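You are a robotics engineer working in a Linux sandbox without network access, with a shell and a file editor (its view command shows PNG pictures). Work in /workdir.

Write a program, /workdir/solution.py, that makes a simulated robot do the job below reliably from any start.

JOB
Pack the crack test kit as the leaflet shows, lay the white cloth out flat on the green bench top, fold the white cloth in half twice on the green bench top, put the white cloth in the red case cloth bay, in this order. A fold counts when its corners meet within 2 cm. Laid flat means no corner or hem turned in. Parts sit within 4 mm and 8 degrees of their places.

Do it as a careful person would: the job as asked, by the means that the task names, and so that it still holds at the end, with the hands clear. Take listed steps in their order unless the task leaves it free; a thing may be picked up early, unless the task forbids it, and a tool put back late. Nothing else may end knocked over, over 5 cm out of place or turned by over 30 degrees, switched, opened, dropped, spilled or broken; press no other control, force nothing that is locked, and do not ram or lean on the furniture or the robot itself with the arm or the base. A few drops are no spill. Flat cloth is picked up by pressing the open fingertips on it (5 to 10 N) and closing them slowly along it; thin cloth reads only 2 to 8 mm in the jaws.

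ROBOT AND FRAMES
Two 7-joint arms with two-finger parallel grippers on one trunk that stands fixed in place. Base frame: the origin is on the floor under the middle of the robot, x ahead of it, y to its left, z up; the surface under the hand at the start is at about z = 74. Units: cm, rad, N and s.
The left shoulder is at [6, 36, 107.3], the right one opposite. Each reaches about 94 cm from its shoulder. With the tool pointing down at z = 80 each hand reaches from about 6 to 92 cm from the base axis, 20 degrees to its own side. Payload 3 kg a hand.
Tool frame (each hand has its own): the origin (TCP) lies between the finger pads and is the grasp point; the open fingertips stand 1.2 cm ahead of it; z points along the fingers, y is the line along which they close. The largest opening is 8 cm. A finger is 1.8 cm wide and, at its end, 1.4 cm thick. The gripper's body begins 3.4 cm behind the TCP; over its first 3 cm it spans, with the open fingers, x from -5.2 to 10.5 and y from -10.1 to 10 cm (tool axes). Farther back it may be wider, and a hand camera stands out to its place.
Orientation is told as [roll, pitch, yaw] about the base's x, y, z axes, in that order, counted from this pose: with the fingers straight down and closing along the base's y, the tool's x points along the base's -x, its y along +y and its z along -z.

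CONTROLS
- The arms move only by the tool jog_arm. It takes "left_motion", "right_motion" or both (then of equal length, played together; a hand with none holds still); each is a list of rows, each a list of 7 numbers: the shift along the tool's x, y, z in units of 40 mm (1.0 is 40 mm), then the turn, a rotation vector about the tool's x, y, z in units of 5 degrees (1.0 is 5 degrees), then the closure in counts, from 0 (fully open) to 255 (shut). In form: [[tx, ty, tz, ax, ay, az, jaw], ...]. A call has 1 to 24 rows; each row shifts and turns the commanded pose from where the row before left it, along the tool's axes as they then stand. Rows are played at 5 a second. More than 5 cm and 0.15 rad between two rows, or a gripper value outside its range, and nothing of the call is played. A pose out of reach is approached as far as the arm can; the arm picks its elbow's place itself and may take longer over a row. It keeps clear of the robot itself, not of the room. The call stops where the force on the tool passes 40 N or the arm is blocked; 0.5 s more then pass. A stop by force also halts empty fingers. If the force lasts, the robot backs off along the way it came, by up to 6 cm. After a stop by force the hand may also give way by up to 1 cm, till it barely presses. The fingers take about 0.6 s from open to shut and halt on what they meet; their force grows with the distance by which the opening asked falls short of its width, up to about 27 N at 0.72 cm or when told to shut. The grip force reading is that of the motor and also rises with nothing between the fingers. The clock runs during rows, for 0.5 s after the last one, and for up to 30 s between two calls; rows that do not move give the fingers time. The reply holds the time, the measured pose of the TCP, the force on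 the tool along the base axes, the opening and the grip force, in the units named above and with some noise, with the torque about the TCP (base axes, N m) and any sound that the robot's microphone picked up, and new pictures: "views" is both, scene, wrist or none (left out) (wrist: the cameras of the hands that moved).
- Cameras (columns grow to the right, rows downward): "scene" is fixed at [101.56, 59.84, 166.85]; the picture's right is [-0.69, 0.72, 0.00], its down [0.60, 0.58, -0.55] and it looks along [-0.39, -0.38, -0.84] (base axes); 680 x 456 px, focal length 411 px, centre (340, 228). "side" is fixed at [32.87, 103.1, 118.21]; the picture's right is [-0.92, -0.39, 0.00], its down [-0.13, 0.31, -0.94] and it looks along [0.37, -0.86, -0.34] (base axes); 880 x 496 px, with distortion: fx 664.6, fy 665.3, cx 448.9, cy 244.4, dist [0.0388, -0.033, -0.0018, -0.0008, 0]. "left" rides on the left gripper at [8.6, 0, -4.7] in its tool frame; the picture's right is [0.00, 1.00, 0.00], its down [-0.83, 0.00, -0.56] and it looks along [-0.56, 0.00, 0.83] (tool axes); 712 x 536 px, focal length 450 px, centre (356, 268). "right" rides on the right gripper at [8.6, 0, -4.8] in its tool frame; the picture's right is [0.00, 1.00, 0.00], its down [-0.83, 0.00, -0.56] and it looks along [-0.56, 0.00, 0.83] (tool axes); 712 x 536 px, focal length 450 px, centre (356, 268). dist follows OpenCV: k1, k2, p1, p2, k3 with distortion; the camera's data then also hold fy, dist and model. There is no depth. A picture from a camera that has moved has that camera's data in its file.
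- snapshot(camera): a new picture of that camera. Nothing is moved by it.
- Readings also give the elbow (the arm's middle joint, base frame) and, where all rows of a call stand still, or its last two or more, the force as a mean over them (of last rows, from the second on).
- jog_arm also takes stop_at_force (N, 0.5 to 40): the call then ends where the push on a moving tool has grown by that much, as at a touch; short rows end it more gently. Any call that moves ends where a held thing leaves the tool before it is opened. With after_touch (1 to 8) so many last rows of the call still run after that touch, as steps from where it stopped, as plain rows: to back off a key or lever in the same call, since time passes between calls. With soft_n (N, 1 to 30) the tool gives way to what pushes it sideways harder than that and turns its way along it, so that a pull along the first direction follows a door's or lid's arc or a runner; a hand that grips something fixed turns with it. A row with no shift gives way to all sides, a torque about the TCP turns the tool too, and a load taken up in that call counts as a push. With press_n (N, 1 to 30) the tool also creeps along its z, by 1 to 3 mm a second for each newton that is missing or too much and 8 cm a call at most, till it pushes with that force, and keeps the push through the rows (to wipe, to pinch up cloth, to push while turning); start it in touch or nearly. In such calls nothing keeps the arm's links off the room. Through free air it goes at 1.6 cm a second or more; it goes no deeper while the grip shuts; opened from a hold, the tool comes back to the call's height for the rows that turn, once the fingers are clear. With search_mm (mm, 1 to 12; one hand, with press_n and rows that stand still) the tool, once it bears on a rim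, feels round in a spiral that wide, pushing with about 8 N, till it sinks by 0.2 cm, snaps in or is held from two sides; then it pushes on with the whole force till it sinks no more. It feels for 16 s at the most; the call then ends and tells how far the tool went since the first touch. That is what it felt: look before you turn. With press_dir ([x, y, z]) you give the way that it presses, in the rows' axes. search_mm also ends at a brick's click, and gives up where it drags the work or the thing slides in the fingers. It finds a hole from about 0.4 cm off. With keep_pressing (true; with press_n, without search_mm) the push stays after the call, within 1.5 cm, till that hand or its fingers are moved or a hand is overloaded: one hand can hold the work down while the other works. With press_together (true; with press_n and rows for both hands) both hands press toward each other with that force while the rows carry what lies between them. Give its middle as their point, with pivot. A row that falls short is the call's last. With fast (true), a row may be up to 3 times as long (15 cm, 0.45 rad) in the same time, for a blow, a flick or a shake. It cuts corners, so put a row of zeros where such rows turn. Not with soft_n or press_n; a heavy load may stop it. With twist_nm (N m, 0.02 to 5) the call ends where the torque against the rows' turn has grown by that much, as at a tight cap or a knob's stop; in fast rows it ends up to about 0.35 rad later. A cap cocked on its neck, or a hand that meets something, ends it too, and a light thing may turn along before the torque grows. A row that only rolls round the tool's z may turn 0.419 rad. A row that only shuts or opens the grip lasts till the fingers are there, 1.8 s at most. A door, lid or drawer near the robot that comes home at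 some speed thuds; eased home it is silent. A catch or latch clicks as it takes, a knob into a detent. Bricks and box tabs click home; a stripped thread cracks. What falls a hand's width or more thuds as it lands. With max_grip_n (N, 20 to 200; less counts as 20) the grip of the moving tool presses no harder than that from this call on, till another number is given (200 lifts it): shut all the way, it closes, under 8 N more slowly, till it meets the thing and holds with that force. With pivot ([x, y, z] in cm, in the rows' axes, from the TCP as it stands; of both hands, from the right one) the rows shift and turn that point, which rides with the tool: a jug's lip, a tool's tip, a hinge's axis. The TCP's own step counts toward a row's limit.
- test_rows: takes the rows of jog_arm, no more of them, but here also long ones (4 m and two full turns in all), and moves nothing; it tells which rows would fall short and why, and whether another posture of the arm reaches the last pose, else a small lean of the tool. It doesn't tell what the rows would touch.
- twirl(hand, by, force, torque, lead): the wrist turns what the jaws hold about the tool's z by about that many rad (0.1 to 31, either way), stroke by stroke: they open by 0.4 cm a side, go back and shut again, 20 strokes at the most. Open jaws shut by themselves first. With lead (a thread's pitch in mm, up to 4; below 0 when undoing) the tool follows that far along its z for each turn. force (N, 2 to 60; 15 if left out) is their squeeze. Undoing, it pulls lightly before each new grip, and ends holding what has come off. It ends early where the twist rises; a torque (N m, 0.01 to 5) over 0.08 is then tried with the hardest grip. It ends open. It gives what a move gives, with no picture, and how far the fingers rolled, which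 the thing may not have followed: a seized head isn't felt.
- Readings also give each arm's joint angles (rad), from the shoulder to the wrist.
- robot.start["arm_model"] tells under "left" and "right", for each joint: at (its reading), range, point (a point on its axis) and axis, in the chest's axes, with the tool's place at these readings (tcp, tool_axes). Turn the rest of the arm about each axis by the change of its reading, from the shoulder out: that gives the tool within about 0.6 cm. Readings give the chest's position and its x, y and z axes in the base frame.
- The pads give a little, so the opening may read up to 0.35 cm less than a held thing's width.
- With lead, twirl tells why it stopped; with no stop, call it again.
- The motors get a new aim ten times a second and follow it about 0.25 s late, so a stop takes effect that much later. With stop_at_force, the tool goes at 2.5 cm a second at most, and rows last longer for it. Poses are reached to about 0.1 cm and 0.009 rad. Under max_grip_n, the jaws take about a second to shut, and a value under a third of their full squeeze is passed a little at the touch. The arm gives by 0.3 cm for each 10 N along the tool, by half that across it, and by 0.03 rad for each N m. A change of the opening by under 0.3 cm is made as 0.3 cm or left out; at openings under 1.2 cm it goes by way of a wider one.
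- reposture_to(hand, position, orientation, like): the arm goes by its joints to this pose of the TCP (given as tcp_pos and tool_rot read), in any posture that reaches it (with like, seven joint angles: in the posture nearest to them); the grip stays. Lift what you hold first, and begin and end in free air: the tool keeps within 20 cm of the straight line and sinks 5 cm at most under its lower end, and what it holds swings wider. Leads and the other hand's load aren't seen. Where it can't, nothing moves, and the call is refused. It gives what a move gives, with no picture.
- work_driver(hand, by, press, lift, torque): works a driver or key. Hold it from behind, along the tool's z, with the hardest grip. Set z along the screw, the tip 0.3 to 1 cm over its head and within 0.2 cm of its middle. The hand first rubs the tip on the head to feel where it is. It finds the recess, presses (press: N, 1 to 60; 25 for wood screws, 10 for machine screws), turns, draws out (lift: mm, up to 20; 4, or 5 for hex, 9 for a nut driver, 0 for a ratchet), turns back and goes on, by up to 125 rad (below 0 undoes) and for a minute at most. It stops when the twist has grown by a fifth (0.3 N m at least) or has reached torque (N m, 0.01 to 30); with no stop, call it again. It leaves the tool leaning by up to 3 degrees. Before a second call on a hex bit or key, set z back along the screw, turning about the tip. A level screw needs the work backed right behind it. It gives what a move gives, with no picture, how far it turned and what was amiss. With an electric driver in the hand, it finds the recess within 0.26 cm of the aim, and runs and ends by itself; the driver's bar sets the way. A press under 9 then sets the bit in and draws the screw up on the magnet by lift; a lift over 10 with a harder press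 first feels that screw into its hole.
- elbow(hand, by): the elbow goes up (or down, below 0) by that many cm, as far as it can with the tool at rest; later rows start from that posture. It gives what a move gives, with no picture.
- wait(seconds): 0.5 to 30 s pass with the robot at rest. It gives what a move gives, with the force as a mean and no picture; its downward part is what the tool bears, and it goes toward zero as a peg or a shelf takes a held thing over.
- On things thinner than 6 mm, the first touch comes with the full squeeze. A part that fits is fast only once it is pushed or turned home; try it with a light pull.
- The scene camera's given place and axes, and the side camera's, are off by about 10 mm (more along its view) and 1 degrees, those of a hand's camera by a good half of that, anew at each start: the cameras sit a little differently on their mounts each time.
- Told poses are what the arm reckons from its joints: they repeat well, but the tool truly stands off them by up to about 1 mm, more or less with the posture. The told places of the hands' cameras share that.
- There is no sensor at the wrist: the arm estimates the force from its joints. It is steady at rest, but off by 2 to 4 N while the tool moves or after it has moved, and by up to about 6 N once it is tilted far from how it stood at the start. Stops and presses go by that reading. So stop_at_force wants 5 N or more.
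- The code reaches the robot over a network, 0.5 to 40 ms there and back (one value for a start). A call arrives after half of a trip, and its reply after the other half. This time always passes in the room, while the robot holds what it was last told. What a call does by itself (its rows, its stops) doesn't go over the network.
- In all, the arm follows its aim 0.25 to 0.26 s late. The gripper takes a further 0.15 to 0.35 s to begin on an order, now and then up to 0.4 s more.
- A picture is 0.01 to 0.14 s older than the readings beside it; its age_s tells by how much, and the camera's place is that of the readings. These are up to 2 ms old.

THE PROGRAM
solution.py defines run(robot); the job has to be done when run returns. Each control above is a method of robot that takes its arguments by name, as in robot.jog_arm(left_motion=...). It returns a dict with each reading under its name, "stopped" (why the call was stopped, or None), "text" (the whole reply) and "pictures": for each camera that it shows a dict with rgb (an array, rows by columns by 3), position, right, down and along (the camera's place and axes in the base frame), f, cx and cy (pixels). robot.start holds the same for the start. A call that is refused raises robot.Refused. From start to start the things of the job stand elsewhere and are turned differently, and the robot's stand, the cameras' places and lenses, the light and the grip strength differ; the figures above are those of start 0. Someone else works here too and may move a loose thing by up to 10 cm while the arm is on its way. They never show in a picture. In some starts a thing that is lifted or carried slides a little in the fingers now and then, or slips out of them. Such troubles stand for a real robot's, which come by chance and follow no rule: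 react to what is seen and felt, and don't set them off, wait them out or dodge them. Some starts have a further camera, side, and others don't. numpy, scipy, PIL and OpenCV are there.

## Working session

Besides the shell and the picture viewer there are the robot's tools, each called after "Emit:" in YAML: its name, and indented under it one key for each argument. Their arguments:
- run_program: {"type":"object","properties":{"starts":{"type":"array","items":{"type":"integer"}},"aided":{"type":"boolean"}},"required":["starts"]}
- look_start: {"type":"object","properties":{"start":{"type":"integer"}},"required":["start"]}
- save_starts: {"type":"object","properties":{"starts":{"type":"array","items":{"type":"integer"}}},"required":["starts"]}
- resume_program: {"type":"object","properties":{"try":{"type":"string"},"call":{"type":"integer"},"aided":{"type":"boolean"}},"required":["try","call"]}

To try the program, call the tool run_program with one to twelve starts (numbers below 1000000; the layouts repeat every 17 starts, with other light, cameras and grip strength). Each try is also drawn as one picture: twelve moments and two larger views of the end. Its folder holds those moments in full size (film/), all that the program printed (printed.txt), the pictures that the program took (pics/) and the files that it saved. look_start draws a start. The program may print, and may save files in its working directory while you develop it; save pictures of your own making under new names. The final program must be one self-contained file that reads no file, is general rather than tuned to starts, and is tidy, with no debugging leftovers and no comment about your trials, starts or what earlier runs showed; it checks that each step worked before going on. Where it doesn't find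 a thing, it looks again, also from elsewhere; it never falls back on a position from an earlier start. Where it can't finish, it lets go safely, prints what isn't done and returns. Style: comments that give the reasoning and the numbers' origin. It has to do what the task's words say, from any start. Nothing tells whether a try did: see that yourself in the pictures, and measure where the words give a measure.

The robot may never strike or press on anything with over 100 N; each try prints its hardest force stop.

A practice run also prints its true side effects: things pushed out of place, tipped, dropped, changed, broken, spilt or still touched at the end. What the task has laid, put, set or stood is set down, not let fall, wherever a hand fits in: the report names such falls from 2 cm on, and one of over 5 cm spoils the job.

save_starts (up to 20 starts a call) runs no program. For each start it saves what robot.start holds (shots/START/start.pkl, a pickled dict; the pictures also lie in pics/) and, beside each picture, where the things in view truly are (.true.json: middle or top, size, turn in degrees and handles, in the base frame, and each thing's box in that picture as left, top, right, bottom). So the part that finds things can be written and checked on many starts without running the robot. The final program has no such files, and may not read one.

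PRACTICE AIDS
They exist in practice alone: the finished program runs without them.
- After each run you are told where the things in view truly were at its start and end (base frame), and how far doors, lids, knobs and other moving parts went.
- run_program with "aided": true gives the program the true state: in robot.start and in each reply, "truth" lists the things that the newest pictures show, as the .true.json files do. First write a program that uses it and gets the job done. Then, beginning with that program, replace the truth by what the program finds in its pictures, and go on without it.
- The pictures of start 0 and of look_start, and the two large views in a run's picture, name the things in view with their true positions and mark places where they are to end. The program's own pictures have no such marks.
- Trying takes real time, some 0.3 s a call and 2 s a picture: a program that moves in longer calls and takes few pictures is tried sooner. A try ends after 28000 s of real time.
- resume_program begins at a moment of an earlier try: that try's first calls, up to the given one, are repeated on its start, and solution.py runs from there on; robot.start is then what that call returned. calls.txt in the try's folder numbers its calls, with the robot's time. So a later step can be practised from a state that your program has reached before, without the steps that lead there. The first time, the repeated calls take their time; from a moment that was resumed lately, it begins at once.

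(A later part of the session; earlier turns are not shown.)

View /workdir/view/a.png

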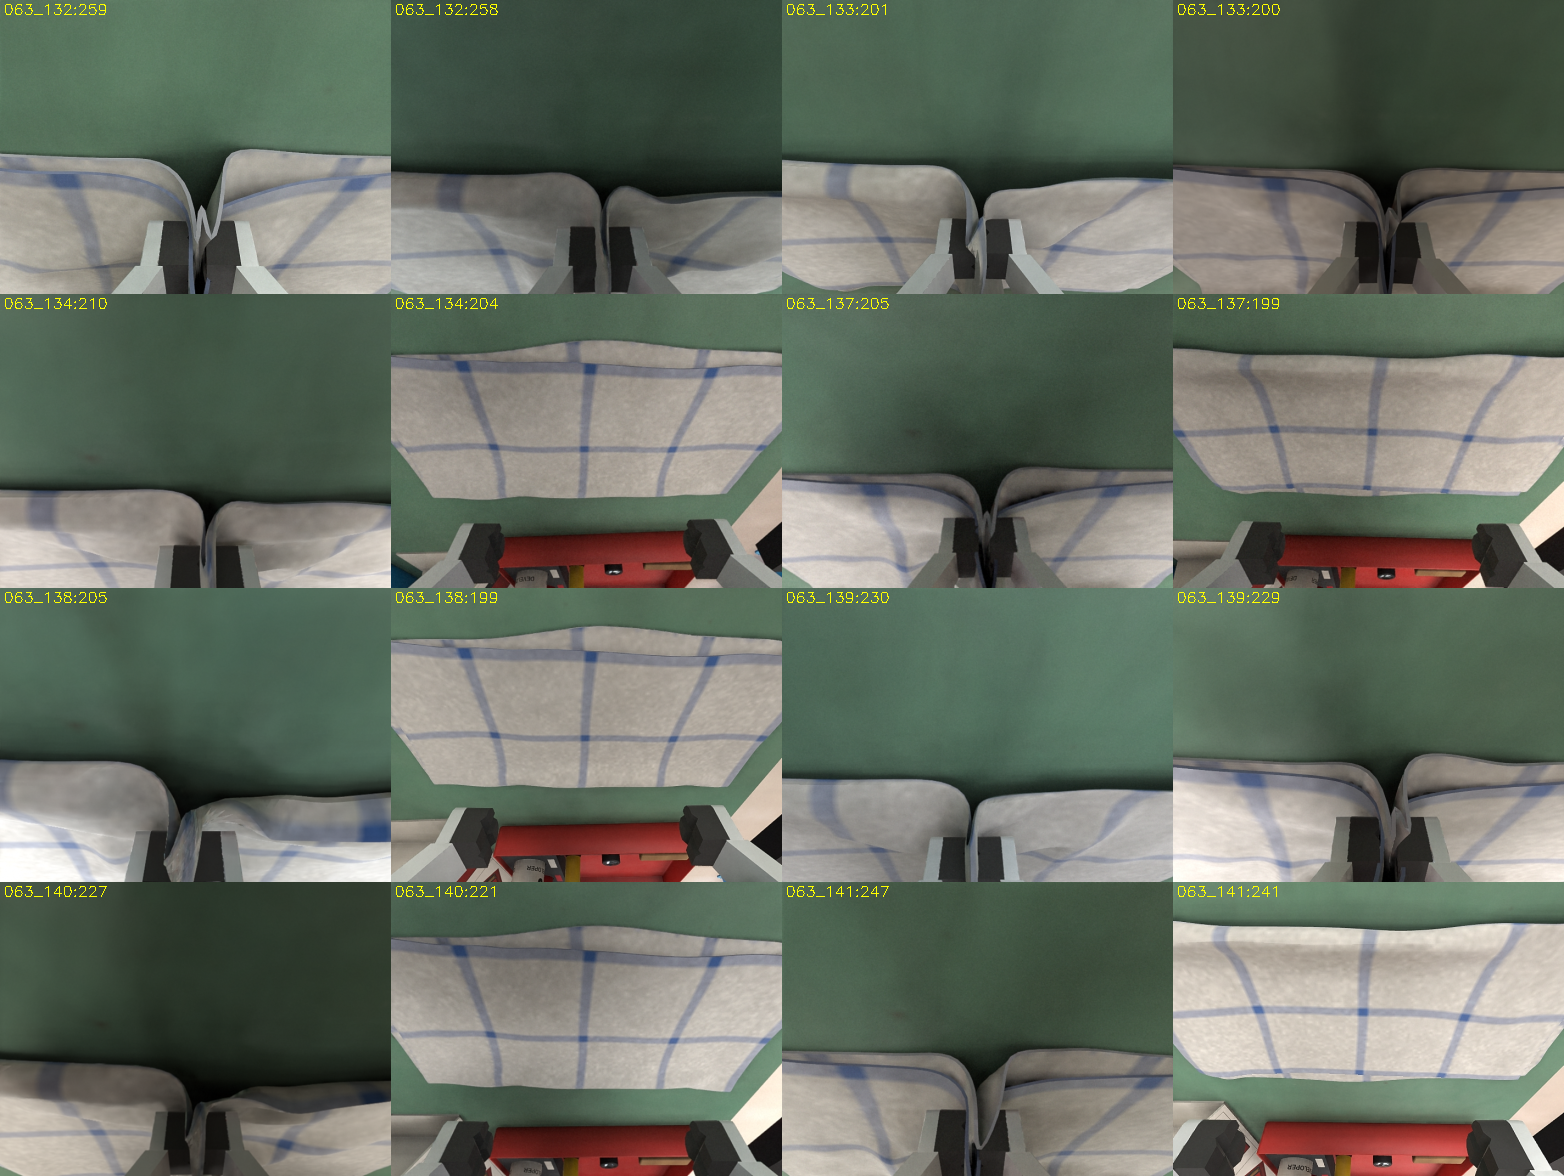

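```bash
cd /workdir && wc -l dev/m*.py && cat dev/m8_cloth.py
```

```text
   174 dev/m1_motion.py
   112 dev/m2_room.py
   169 dev/m3_vision.py
   344 dev/m4_things.py
   158 dev/m5_place.py
   336 dev/m6_pack.py
   127 dev/m7_sheet.py
   559 dev/m8_cloth.py
    34 dev/m9_main.py
  2013 total


# ---------------------------------------------------------------- handling the cloth

class Mishap(Exception):
    """The cloth has got away, or an arm was stopped while it held it."""


TOUCH_Z = BENCH_Z + FINGERTIP + 0.3
HOVER_Z = 88.0
# Hands that work less than 20 cm apart are splayed so far, for the wrists to clear each other.
SPLAY = 0.2
# Where the right hand's camera looks for the cloth, from the case's middle.
CLOTH_VIEWS = [(4, -58), (4, -80), (4, -36), (22, -58)]


def see_cloth(w, hand="right", near=None, distance=50):
    """Looks where the cloth should be, then from other headings and places till all of it is seen."""
    low, high = (w.near_edge + 0.4, w.case.middle[1] - 98.5), (w.near_edge + 60.5, w.case.middle[1] + 10)
    views, places = [], [w.case.xy(offset) for offset in CLOTH_VIEWS]
    xy = places.pop(0) if near is None else near
    for yaw in (0.0, 0.7, -0.7, 0.0, 0.7, -0.7):
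        views.append(w.look_at(hand, xy, distance, yaw))
        sheet = Sheet(views, low, high, BENCH_Z + 0.3, [w.case.footprint] + w.leaflet[:1])
        if sheet.whole:
            return sheet
        hand, distance, xy = "right", 50, sheet.middle if sheet.found or not places else places.pop(0)
    raise Unfinished("the cloth is not to be seen")


def leaned(pose, toward):
    """The pose with the fingers swung toward a level vector, by its length in rad."""
    axes = Rotation.from_rotvec(np.cross(at(toward, 0), UP)).as_matrix() @ pose.axes
    roll, pitch, yaw = Rotation.from_matrix(axes @ TOOL_DOWN).as_euler("xyz")
    return pose.but(yaw=pose.yaw + wrap(yaw - pose.yaw), tilt=-pitch, roll=roll)


def within_reach(hand, pose):
    """The pose with the fingers swung outward where the arm is too short, and inward where it is too close."""
    outward = unit(pose.p[:2] - SHOULDER[hand][:2])
    options = [leaned(pose, outward * lean) for lean in sorted(np.arange(-0.7, 0.46, 0.05), key=abs)]
    return options[np.argmax(np.minimum(Postures(hand, options).elbow_spare, 0.5))]


def level_reach(hand, pose):
    """The same by tilting as far as that will do, so that both fingertips stay equally high."""
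    options = [pose.but(tilt=pose.tilt + tilt) for tilt in np.arange(0, 0.46, 0.05)]
    return within_reach(hand, options[np.argmax(np.minimum(Postures(hand, options).elbow_spare, 0.7))])


def facing(middle, z, span, angle=0.0, lean=0.0, splay=0.0, turns=(0.0, 0.0), reach=within_reach):
    """Both hands shut, span apart and facing each other, the fingers closing along the heading angle.
    They lean toward that heading, are splayed so that the wrists stand apart, and turned each by its own."""
    poses = {}
    for hand, side, turn in zip(HANDS, (1, -1), turns):
        pose = Pose(at(middle + side * span / 2 * left_of(heading(angle)), z), angle - side * math.pi / 2 + turn, splay, gap=0.0)
        poses[hand] = reach(hand, leaned(pose, lean * heading(angle)))
    return poses


def opened(poses, gap):
    return {hand: pose.but(gap=gap) for hand, pose in poses.items()}


def shifted(poses, by):
    return {hand: pose.moved(np.array(by)) for hand, pose in poses.items()}


def paths(stations):
    return {hand: [poses[hand] for poses in stations] for hand in stations[0]}


def carry(w, stations, step, **options):
    """Takes the hands that hold the cloth through these poses."""
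    stopped = w.arms.play(paths(stations), step=step, **options)
    if (stopped and "stop_at_force" not in options) or min(map(w.arms.width, stations[0])) < 0.05:
        raise Mishap(stopped)
    return stopped


def close_up(w, view, xy, z=BENCH_Z + 0.2):
    """The cloth within 7 cm of xy."""
    return Sheet([view], np.maximum(xy - 7, (w.near_edge + 0.3, -999)), xy + 7, z)


def hover(w, sheet, poses):
    """Brings the hands over these poses. Returns what each sees of the cloth under it, or None where
    one was stopped or the cloth has been moved since it was seen."""
    for hand in HANDS:
        if hand not in poses or w.arms.twist(hand) > 1.0:
            w.park(hand)
    for hand in reversed(HANDS):
        if hand in poses and w.travel(hand, poses[hand].at_height(HOVER_Z)):
            return None
    seen, spots = {}, sheet.inner_spots(1.0)
    for hand, pose in poses.items():
        view, near = w.look(hand), spots[np.linalg.norm(spots - pose.p[:2], axis=1) < 18]
        if view.read(view.project(np.c_[near, np.full(len(near), BENCH_Z + 0.3)]), "bench").sum() > 12:
            return None
        seen[hand] = close_up(w, view, pose.p[:2])
    return seen


def press(w, poses, force):
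    """Sets the fingertips on the cloth. The push takes about 2 s to build up; before that the pads slide."""
    arms = w.arms
    if arms.play({hand: [pose.moved(UP * 2.4)] for hand, pose in poses.items()}):
        return False
    arms.play({hand: [pose.moved(UP * 0.6)] for hand, pose in poses.items()}, step=0.7)
    return not arms.play({hand: [arms.aim[hand]] * 13 for hand in poses}, press_n=force)


def withdraw(w, hands):
    w.arms.play({hand: [w.arms.aim[hand].at_height(max(w.arms.aim[hand].p[2], HOVER_Z))] for hand in hands})


def slide(w, sheet, hand, pose, shift, turn):
    """Slides the cloth under the fingertips. It grips itself better than the bench, so its layers keep together."""
    if hover(w, sheet, {hand: pose}) and press(w, {hand: pose}, 6):
        start = w.arms.aim[hand]
        w.arms.move(hand, start.but(p=start.p + at(shift, 0), yaw=start.yaw + turn), step=1.0, turn=0.1, press_n=6)
    withdraw(w, [hand])


def unpinch(w, poses, shifts=None):
    """Sets pinched cloth down and opens the fingers while they press on it, which draws the pleat flat."""
    arms, shifts = w.arms, shifts or dict.fromkeys(poses, np.zeros(3))
    arms.play({hand: [pose.moved(UP * 0.2).but(gap=0.0)] for hand, pose in poses.items()}, step=0.7)
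    rows, shares = {}, np.clip(np.arange(-7, 16) / 12, 0, 1)
    for hand, pose in poses.items():
        start, width = arms.aim[hand], arms.width(hand)
        # The fingers begin about one row after the arm, so they are told one row earlier.
        rows[hand] = [start.moved(way * shifts[hand]).but(gap=share and width + share * (pose.gap - width)) for way, share in zip(shares, shares[1:])]
    arms.play(rows, step=9.0, press_n=7)
    withdraw(w, poses)


def pinch(w, poses, force):
    """Pinches up the cloth, with one hand or both. Returns the hands that missed it; if any did, it is left lying."""
    arms = w.arms
    if not press(w, poses, force):
        withdraw(w, poses)
        return list(poses)
    for _ in range(3):
        # A pleat that buckles between the pads reads as a thing that left them, which ends the call.
        gaps = list(np.arange(max(arms.aim[hand].gap for hand in poses) - 0.5, 1.7, -(0.6 if force > 16 else 1.0))) + [0.0, 0.0]
        stopped = arms.play({hand: [arms.aim[hand].but(gap=min(gap, arms.aim[hand].gap)) for gap in gaps] for hand in poses}, press_n=force)
        if not stopped or "40 N" in stopped:
            break
        for hand in poses:
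            arms.aim[hand] = arms.aim[hand].but(gap=arms.width(hand))
    arms.play({hand: [arms.aim[hand].at_height(TOUCH_Z + 2.3).but(gap=0.0)] for hand in poses}, step=1.0)
    missed = [hand for hand in poses if arms.width(hand) < 0.08]
    if missed:
        unpinch(w, poses)
    return missed


def drop_over_bench(w):
    """After a mishap: what still hangs in a hand is brought over the bench and laid down drawn out."""
    arms, middle = w.arms, np.array([w.near_edge + 12, w.case.middle[1] - 50])
    holding = [hand for hand in HANDS if arms.width(hand) > 0.05 and arms.aim[hand].gap == 0]
    for hand in HANDS:
        if hand not in holding:
            arms.set_gap(hand, 8.0)
            w.park(hand)
    if len(holding) == 2:
        span = np.linalg.norm(arms.aim["left"].p - arms.aim["right"].p)
        stations = [facing(middle, 114, span), facing(middle + [22, 0], TOUCH_Z + 2, span)]
    else:
        stations = [{hand: within_reach(hand, arms.aim[hand].but(p=at(xy, z), tilt=0.0, roll=0.0)) for hand in holding}
                    for xy, z in ((arms.aim[holding[0]].p, 114), (middle, 120), (middle + [22, 8], TOUCH_Z + 2))] if holding else []
    if holding:
        arms.play(paths(stations), step=2.0)
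        arms.play({hand: [arms.aim[hand].but(gap=8.0)] for hand in holding})
        withdraw(w, holding)


# ---------------------------------------------------------------- laying it flat

# Rumpled cloth buckles between fingers 3 cm apart, which fit on a narrow strip; flat cloth needs 5 cm.
NARROW, WIDE = 3.0, 5.0


def corner_pinch(corner, partner, diagonal, gap):
    """The pinch on a corner, facing the other corner. It closes along the diagonal or along the side hem;
    a corner that will not buckle one way does so the other. The outer pad stands on the very corner."""
    shared, side = sorted(corner.legs, key=lambda leg: -leg @ (partner.xy - corner.xy))
    inward = unit(side + shared) if diagonal else side
    across = left_of(inward) * np.sign(left_of(inward) @ shared)
    depth = (1.3 if diagonal else 0.9) + gap / 2 + 0.4 * (gap - NARROW)
    return Pose(at(corner.xy + depth * inward + (0 if diagonal else 1.1) * across, TOUCH_Z), bearing_of(across), gap=gap)


def usable(w, hand, poses, spare, room):
    postures = Postures(hand, poses)
    return (postures.spare > spare) & (postures.clearance(w.obstacles()) > room)


def slid(xy, centre, shift, turn):
    return centre + shift + (xy - centre) @ turn_z(turn)[:2, :2].T


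def is_open(sheet):
    """Whether the cloth is spread out, but for pleats and turned tips."""
    return sheet.area > 0.85 * CLOTH_SIDE ** 2


def far_corners(sheet):
    """Of an open cloth, left and right. One whose tip is turned in counts from its crease."""
    near_left, near_right, far_right, far_left = sheet.quad(0.0)[0]
    pair = []
    for xy, ends in ((far_left, (far_right, near_left)), (far_right, (far_left, near_right))):
        legs, blunt = tuple(unit(end - xy) for end in ends), np.linalg.norm(sheet.outline - xy, axis=1).min()
        pair.append(Corner(xy + max(blunt - 0.6, 0) * unit(sum(legs)), legs, 0.0))
    return pair


def plan_pinches(w, sheet, pair, styles):
    """The least slide of the cloth after which the hands can pinch this pair of corners, left and right.
    Returns (cost, shift, turn, the pinches as the cloth now lies), or None."""
    line = bearing_of(pair[0].xy - pair[1].xy) - math.pi / 2
    pinches = {hand: corner_pinch(corner, partner, *styles[hand]) for hand, corner, partner in zip(HANDS, pair, pair[::-1])}
    spots, moves = sheet.inner_spots(0.3)[::5], []
    # Rumpled cloth is stiff enough to be turned by the fingertips; open cloth would wrinkle.
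    for turn in [0.0] if is_open(sheet) else np.arange(-4, 5) * 0.35:
        # Hands on a line more than 0.9 rad from the shoulders' line would cross the arms.
        if abs(wrap(line + turn)) < 0.9:
            shifts = lattice(np.arange(-30, 31, 2.0), np.arange(-36, 45, 2.0))
            places = slid(spots, sheet.middle, shifts[:, None], turn)
            on_bench = (places[..., 0] > w.near_edge) & (places[..., 0] < w.near_edge + 61) & (places[..., 1] > w.case.middle[1] - 99)
            places = np.concatenate([places, np.full(places.shape[:2] + (1,), BENCH_Z)], -1)
            free = np.min([column.distance(places).min(1) for column in [w.case.footprint] + w.leaflet[:1]], axis=0) > 2
            moves += [(np.linalg.norm(shift) + 30 * abs(turn), shift, turn) for shift, fine in zip(shifts, free & (on_bench.mean(1) > 0.9))
                      if fine or not (turn or shift.any())]
    moves.sort(key=lambda move: move[0])
    for first in range(0, len(moves), 200):
        some = moves[first:first + 200]
        # A slide aims well inside the limits, since it is not exact.
        slack, fine = np.array([1.5 * (cost > 0) for cost, _, _ in some]), True
        for hand, side in zip(HANDS, (1, -1)):
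            pose = pinches[hand]
            poses = [pose.but(p=at(slid(pose.p[:2], sheet.middle, shift, turn), TOUCH_Z), yaw=wrap(pose.yaw + turn + side * math.pi / 2) - side * math.pi / 2)
                     for _, shift, turn in some]
            fine &= usable(w, hand, poses, 0.5 + slack, 0.5 + slack * 0.5) & (np.array([q.p[0] for q in poses]) > w.near_edge + 3 + slack)
        if fine.any():
            return (*some[fine.argmax()], pinches)
    return None


def plan_lift(w, sheet, shunned, styles):
    """Chooses two corners that seem to share a hem; those near the shunned spots have been tried in vain.
    They are to lie on the cloth's far side: taken from the near side, their tips would end turned over."""
    corners, pairs = far_corners(sheet) if is_open(sheet) else sheet.corners()[:6], []
    for a in corners:
        for b in corners:
            line = b.xy - a.xy
            astray = sum(1 - max(leg @ unit(line) * way for leg in corner.legs) for corner, way in ((a, 1), (b, -1)))
            if 14 < np.linalg.norm(line) < CLOTH_SIDE + 1.5 and (a.xy - sheet.middle) @ left_of(line) > 0:
                vain = sum(np.linalg.norm(corner.xy - xy) < 3 for corner in (a, b) for xy in shunned)
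                pairs.append((a.doubt + b.doubt + 2 * astray + 0.3 * vain, (a, b)))
    best = None
    for doubt, pair in sorted(pairs, key=lambda option: option[0]):
        if best and doubt > best[0]:
            break
        plan = plan_pinches(w, sheet, pair, styles)
        if plan and (not best or doubt + 0.02 * plan[0] < best[0]):
            best = (doubt + 0.02 * plan[0], *plan[1:])
    if not best:
        raise Unfinished("no two corners of the cloth can be got at")
    return best[1:]


def slide_whole(w, sheet, shift, turn):
    """Slides the cloth by a spot on its leading side, so that it is pulled rather than pushed."""
    spots = sheet.inner_spots(2.0)
    lead = sheet.middle + 10 * unit(shift) / (1 + 5 * abs(turn))
    spots, options = spots[np.argsort(np.linalg.norm(spots - lead, axis=1))[:60]], []
    for hand in HANDS:
        starts = [Pose(at(xy, TOUCH_Z), yaw, gap=7.0) for xy in spots for yaw in np.arange(-1.8, 1.81, 0.3)]
        ends = [q.but(p=at(slid(q.p[:2], sheet.middle, shift, turn), TOUCH_Z), yaw=q.yaw + turn) for q in starts]
        tips = np.array([[q.p[:2] + side * 4.2 * left_of(heading(q.yaw)) for side in (-1, 1)] for q in starts])
        fine = (sheet.read(sheet.depth, tips).min(1) > 1.5) & usable(w, hand, starts, 0.5, 0.5) & usable(w, hand, ends, 0.5, 0.5)
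        options += [(np.linalg.norm(a.p[:2] - lead) + 2 * (hand == "left"), hand, a, b)
                    for a, b, ok in zip(starts, ends, fine) if ok and b.p[0] > w.near_edge + 6]
    if not options:
        raise Unfinished("no hand can slide the cloth")
    _, hand, start, end = min(options, key=lambda option: option[0])
    slide(w, sheet, hand, start, (end.p - start.p)[:2], turn)


def laying_place(w, turns):
    """Where the middle of the held hem is to land. It lies as far left as case and leaflet allow, for the left
    arm's reach, and 34 cm from the bench's edge (more where that edge is close to the robot), or as near
    to that as the arms reach with fingers almost upright."""
    for x in np.arange(max(34, 64 - w.near_edge), 24, -1.5):
        options = []
        for y in w.case.middle[1] + np.arange(-43, -56, -1.0):
            stations = paths([facing(np.array([w.near_edge + ahead, y]), TOUCH_Z, span, turns=turns, reach=level_reach)
                              for ahead, span in ((22, 35), (x - 3, 35), (x + 4, 38))])
            room = min(Postures("left", stations["left"]).clearance(w.obstacles()).min(), 1.4)
            options.append((room, y, max(poses[-1].tilt for poses in stations.values())))
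        _, y, tilt = max(options)
        if tilt < 0.26:
            break
    return x, y


def spread(w, styles):
    """Hangs the cloth by the two corners in front of the bench, draws the hem taut, and wipes the cloth
    over the bench's edge. A hem that touched down on the top first would stay tucked under."""
    turns = [side * styles[hand][0] * math.pi / 4 for hand, side in zip(HANDS, (1, -1))]
    arms, edge, (end, y) = w.arms, w.near_edge, laying_place(w, turns)
    left, right = (arms.aim[hand].p[:2] for hand in HANDS)
    apart = np.linalg.norm(left - right)
    # What is left of the hem between the hands: a diagonal pinch takes up more of it than one along the side hem.
    taut = CLOTH_SIDE - sum(gap + 0.55 if diagonal else 1.1 for diagonal, gap in styles.values())
    span = np.clip(apart, taut - 3.3, taut - 0.3)

    def held(x, z, span, **options):
        return facing(np.array([edge + x, y]), z, span, turns=turns, **options)

    half_way = ((left + right) / 2 + [edge + 14, y]) / 2
    carry(w, [facing(half_way, 100, (span + apart) / 2, (bearing_of(left - right) - math.pi / 2) / 3, turns=turns),
              held(14, 114, span), held(-3.2, 114, span)], 3.0)
    for _ in range(2):
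        if span < taut:
            carry(w, [held(-3.2, 114, taut + 3.2)], 0.4, stop_at_force=6)
            span = arms.aim["left"].p[1] - arms.aim["right"].p[1]
    span -= 0.7
    note("span", span, taut, end)
    outward, down = dict(zip(HANDS, map(heading, turns))), held(end, TOUCH_Z, span, reach=lambda hand, pose: pose)

    def landing(ahead, out, height, lean):
        return {hand: level_reach(hand, leaned(pose.moved(at([ahead, 0] + out * outward[hand], height)), lean * outward[hand]))
                for hand, pose in down.items()}

    # The tips that stick out under the fingers roll under if they touch while hanging straight, so they are swung
    # outward. The way in is shallow, since slack left by a steep one would stay as a pleat along the hem.
    shorter, back = max(gap for _, gap in styles.values()) - NARROW, 1.0
    carry(w, [held(x, z - shorter, span) for x, z in ((-3.2, 114), (-3.2, 105), (11.5, 103), (0.62 * end, 75.2 + 0.44 * end))]
          + [landing(-5, 0, 2.6, 0.45)], 2.0)
    carry(w, [landing(0, 0, 1.0 + back / 2, 0.45)], 1.0)
    carry(w, [landing(0, 0.8 - back, 0.4, 0.0)], 0.8)
    unpinch(w, {hand: pose.but(gap=styles[hand][1] + 0.6) for hand, pose in landing(0, 0.8 - back, 0, 0).items()},
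            {hand: at((styles[hand][1] / 2 + 1 + back) * outward[hand], 0) for hand in HANDS})
    return np.array([edge + end - 13, y])


def smooth(w, sheet):
    """Strokes the cloth out over each far corner while the other hand holds its middle down. That draws out
    pleats, and then the finger slips on the taut cloth."""
    corners, angle = sheet.quad(0.0)
    for hand, side, corner in zip(HANDS, (1, -1), corners[[3, 2]]):
        out, other = unit(corner - corners.mean(0)), OTHER[hand]
        ends = [level_reach(hand, Pose(at(corner + 0.5 * out, TOUCH_Z), angle - side * turn, gap=0.0)) for turn in np.arange(0.8, -0.9, -0.4)]
        postures = Postures(hand, ends)
        end = ends[np.argmax(np.minimum(postures.clearance(w.obstacles()), 2.0) + np.minimum(postures.spare, 0.0))]
        poses = {hand: end.moved(at(-10 * out, 0)),
                 other: Pose(at(corners.mean(0) - 4 * out, TOUCH_Z), angle + side * math.pi / 2, gap=0.0)}
        if hover(w, sheet, poses) and press(w, poses, 5):
            w.arms.play({hand: [w.arms.aim[hand].moved(at(10 * out, 0))], other: [w.arms.aim[other]]}, step=0.7, press_n=5)
        withdraw(w, HANDS)


def is_flat(sheet):
    """The hems are a little wavy and the corners round; a tip that is turned in blunts its corner by 1.3 cm or more."""
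    short, _, blunt = sheet.misfit(0.0, CLOTH_SIDE, CLOTH_SIDE)
    return sheet.area > 0.965 * CLOTH_SIDE ** 2 and short < 1.2 and blunt < 1.05


def overhangs(w, sheet):
    return (sheet.outline[:, 0] < w.near_edge + 0.9).sum() * CELL > 4


def lay_flat(w):
    """Returns the cloth as seen lying flat."""
    near, shunned, styles, spreads, strokes = None, [], {"left": (True, NARROW), "right": (False, NARROW)}, 0, 0
    for _ in range(20):
        sheet = see_cloth(w, near=near)
        near = sheet.middle
        note_cloth("seen")
        if spreads and overhangs(w, sheet) and not shunned and sheet.outline[:, 0].max() < w.near_edge + CLOTH_SIDE + 6:
            shift, turn = np.array([max(w.near_edge + CLOTH_SIDE + 3 - sheet.outline[:, 0].max(), 3.0), 0.0]), 0.0
        elif is_flat(sheet):
            return sheet
        elif is_open(sheet) and strokes < 2 * spreads:
            smooth(w, sheet)
            strokes += 1
            continue
        else:
            shift, turn, pinches = plan_lift(w, sheet, shunned, styles)
        if turn or shift.any():
            slide_whole(w, sheet, shift, turn)
            near = near + shift
            continue
        pinches = {hand: pose.but(yaw=wrap(pose.yaw + side * math.pi / 2) - side * math.pi / 2) for (hand, pose), side in zip(pinches.items(), (1, -1))}
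        if hover(w, sheet, pinches):
            missed = pinch(w, pinches, 12 if any(gap == WIDE for _, gap in styles.values()) else 7)
            for hand in missed:
                diagonal, gap = styles[hand]
                shunned.append(pinches[hand].p[:2])
                styles[hand] = (diagonal != (gap == WIDE), WIDE)
            if not missed:
                near, shunned, styles, spreads = spread(w, styles), [], dict.fromkeys(HANDS, (True, WIDE)), spreads + 1
    raise Unfinished("the cloth does not lie flat")


# ---------------------------------------------------------------- folding

@dataclass(frozen=True)
class Fold:
    """How a middle line is pinched: how far inside its ends, the opening, the push, and the hands' splay."""
    inside: tuple
    gap: float
    force: float
    splay: float


FIRST_FOLD = Fold((1.6, 1.6), WIDE, 12, 0.0)
# The lower of two layers buckles along only in a wide pinch that is pressed hard, and the widest one nests them best.
SECOND_FOLD = Fold((1.9, 1.7), 7.85, 20, SPLAY)


def stripe_errors(flat):
    """A stripe marks a middle line better than the outline does, but it runs a little askew: it is half way along
    a blue hem, and 0.6 cm past half way along a plain one, counted from that hem's blue end.
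    Returns for either fold how far ahead of the stripe the middle line lies, on the left and on the right."""
    corners = flat.quad(0.0)[0]
    near, right, far, left = (flat.read(flat.blue, np.linspace(a, b, 40)[4:-4] + STRIPE / 2 * left_of(unit(b - a))).mean()
                              for a, b in zip(corners, np.roll(corners, -1, 0)))
    return (math.copysign(0.6, far - near) * np.array([left < right, left > right]) + (-0.3, 0.15),
            math.copysign(0.6, left - right) * np.array([far > near, 0.5]) + (-0.7, -0.12) if VAR["flip"] else
            math.copysign(0.6, right - left) * np.array([0.5, far > near]) + (0.0, 0.5))


def pinch_middle_line(w, sheet, angle, fold, errors):
    """Pinches both ends of the cloth's middle line. Returns whether both hands hold it."""
    (near_left, near_right, far_right, far_left), angle = sheet.quad(angle)
    ahead, left = heading(angle), left_of(heading(angle))
    spots = {"left": (near_left + far_left) / 2 - fold.inside[0] * left, "right": (near_right + far_right) / 2 + fold.inside[1] * left}
    poses = {hand: level_reach(hand, Pose(at(spots[hand], TOUCH_Z), angle - side * math.pi / 2, fold.splay, gap=fold.gap))
             for hand, side in zip(HANDS, (1, -1))}
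    seen = hover(w, sheet, poses)
    if not seen:
        return False
    for hand, side, error in zip(HANDS, (1, -1), errors):
        poses[hand] = poses[hand].moved(at((seen[hand].stripe(spots[hand] - 0.4 * side * left, ahead) + error) * ahead, 0))
    note_cloth("before"); note("aims", *(pose.p for pose in poses.values()))
    missed = pinch(w, poses, fold.force)
    peek(w, "pinched", HANDS); note("widths", *map(w.arms.width, HANDS))
    return not missed


def lay_doubled(w, fold, y):
    """The cloth is lifted by its middle line, so that the halves hang with their corners together, and wiped
    over the bench's edge. Returns it as seen then, with the new crease on the far side."""
    arms, edge = w.arms, w.near_edge
    left, right = (arms.aim[hand].p[:2] for hand in HANDS)
    span, end, depth = np.linalg.norm(left - right), min(28.0, 70.0 - edge), (fold.gap - WIDE) / 7
    # Fingers that point back let the cloth trail without a kink, and keep the wrists off the shoulders.
    middle = [(3.8, 77.5, -0.4), (10, 77.2, -0.4), (18, 76.9, -0.4)]
    if fold.splay and VAR["lean"]:
        middle = [(3.8, 78.5, -0.5), (11, 79.7, -0.85), (18.5, 79.7, -0.85)]
    way = [facing(np.array([edge + x, y]), z + depth, span, 0.0, lean, fold.splay)
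           for x, z, lean in [(-1.7, 95, -0.4), (-1.7, 83, -0.4)] + middle + [(end, 76.9, -0.4), (end + 3, 77.2, -0.4), (end + 5, 79.4, -0.4)]]
    carry(w, [facing((left + right) / 2, 95, span, bearing_of(left - right) - math.pi / 2, 0.0, fold.splay), way[0]], 2.0)
    peek(w, "hanging")
    carry(w, way[1:6], 1.5)
    # The pinched ridge is let go and pushed over by the rear fingers.
    arms.play(paths([opened(poses, 2.6) for poses in (way[5], way[5], way[6], way[7])]), step=0.8)
    withdraw(w, HANDS)
    return see_cloth(w, near=np.array([edge + end - 7, y]), distance=34 + span / 4)


def fold_to_strip(w, sheet, errors):
    for _ in range(4):
        if pinch_middle_line(w, sheet, 0.0, FIRST_FOLD, errors):
            return lay_doubled(w, FIRST_FOLD, w.case.middle[1] - 45)
        sheet = see_cloth(w, near=sheet.middle)
        if not is_flat(sheet):
            raise Mishap("the cloth no longer lies flat")
    raise Mishap("the first fold was not pinched")


def folding_place(w):
    """Where the strip's middle is to lie: well out from the shoulders, as an arm cannot gauge its push
    closer in than 43 cm, and as far left as case and leaflet leave room for the left arm."""
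    def room(middle):
        poses = [facing(np.array([x, middle[1]]), TOUCH_Z, CLOTH_SIDE / 2 - 3, 0.0, lean, SPLAY)["left"].but(gap=8.0)
                 for x, lean in ((middle[0], 0.0), (w.near_edge + 15, -0.4), (min(w.near_edge + 33, 75), -0.4))]
        return min(Postures("left", poses).clearance(w.obstacles()).min(), 2.5)

    return max((np.array([max(w.near_edge + 22.5, 56.0), w.case.middle[1] - y]) for y in range(38, 50)), key=room)


def fold_to_square(w, sheet, errors):
    """The strip is turned to point away from the robot, with its crease on the right, and folded as before."""
    place, angle = folding_place(w), math.pi / 2 * (1 if VAR["flip"] else -1)
    SECOND_FOLD = Fold((1.9, 1.7) if VAR["flip"] else (1.7, 1.9), 7.85, 17, SPLAY)
    for _ in range(7):
        corners, angle = sheet.quad(angle)
        middle = corners.mean(0)
        if abs(angle) > 0.2 or np.linalg.norm(middle - place) > 3:
            slide(w, sheet, "right", Pose(at(middle, TOUCH_Z), angle + math.pi / 2), place - middle, -angle)
            middle, angle = place, 0.0
        elif pinch_middle_line(w, sheet, angle, SECOND_FOLD, errors):
            return lay_doubled(w, SECOND_FOLD, place[1])
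        sheet = see_cloth(w, near=middle, distance=44)
    raise Mishap("the second fold was not pinched")


# ---------------------------------------------------------------- into the bay

def see_in_bay(w):
    views = [w.look_at("left", w.case.xy(Case.BAY), 36, yaw) for yaw in (0.0, -0.8)]
    return Sheet(views, w.case.middle - [21, 24], w.case.middle + [7.5, 21], Case.FLOOR + 0.7)


def put_in_bay(w, sheet):
    """Hanging from one point the square would fall into pleats. So it is turned with its second crease
    toward the case, taken by that crease and drawn low over the case's right wall."""
    arms, case = w.arms, w.case
    way = [(-7.5, -28, 78), (-7.2, -20, 85), (-6.6, -9, 85), (-6.0, -2, 81.5), (-5.2, 5, 79), (-4.5, 11.6, 77.3)]
    before, ahead, angle = case.xy((-8.0, -38)), case.yaw + math.pi / 2, 0.0
    for gap, inside, force in VAR["bay"]:
        corners, angle = sheet.quad(angle)
        middle = corners.mean(0)
        if np.linalg.norm(middle - before) > 3 or abs(angle - ahead) > 0.15:
            slide(w, sheet, "right", Pose(at(middle, TOUCH_Z + 0.3), angle), before - middle, ahead - angle)
            sheet, angle = see_cloth(w, "left", before, 36), ahead
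            note_cloth("turned")
            corners, angle = sheet.quad(angle)
        # One finger stands on the bench as a wall; the other rolls the crease against it.
        crease = (corners[2] + corners[3]) / 2
        grasp = {"left": Pose(at(crease + (gap / 2 - inside) * heading(angle), TOUCH_Z + 0.3), angle - math.pi / 2, gap=gap)}
        if hover(w, sheet, grasp) and not pinch(w, grasp, force):
            peek(w, "bay pinch", ["left"]); note("width", arms.width("left"), gap, force)
            if arms.width("left") > 0.3:
                break
            unpinch(w, grasp)
        sheet = see_cloth(w, "left", before, 36)
    else:
        raise Mishap("the crease was not pinched")
    carry(w, [{"left": Pose(at(case.xy((x, y)), z), case.yaw, gap=0.0)} for x, y, z in way], 1.2)
    peek(w, "bay landed", ["left"])
    arms.set_gap("left", 2.6)
    withdraw(w, ["left"])
    bay = case.xy(Case.BAY)
    for _ in range(3):
        sheet = see_in_bay(w)
        if not sheet.found:
            break
        if (np.abs((sheet.outline - bay) @ turn_z(case.yaw)[:2, :2]) < Case.BAY_HALF).all():
            return sheet
        note_cloth("dropped")
        corners, angle = sheet.quad(ahead)
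        slide(w, sheet, "left", Pose(at(corners.mean(0), TOUCH_Z + 0.6), angle - math.pi / 2), bay - corners.mean(0), ahead - angle)
    raise Unfinished("the cloth does not lie within the bay")
```

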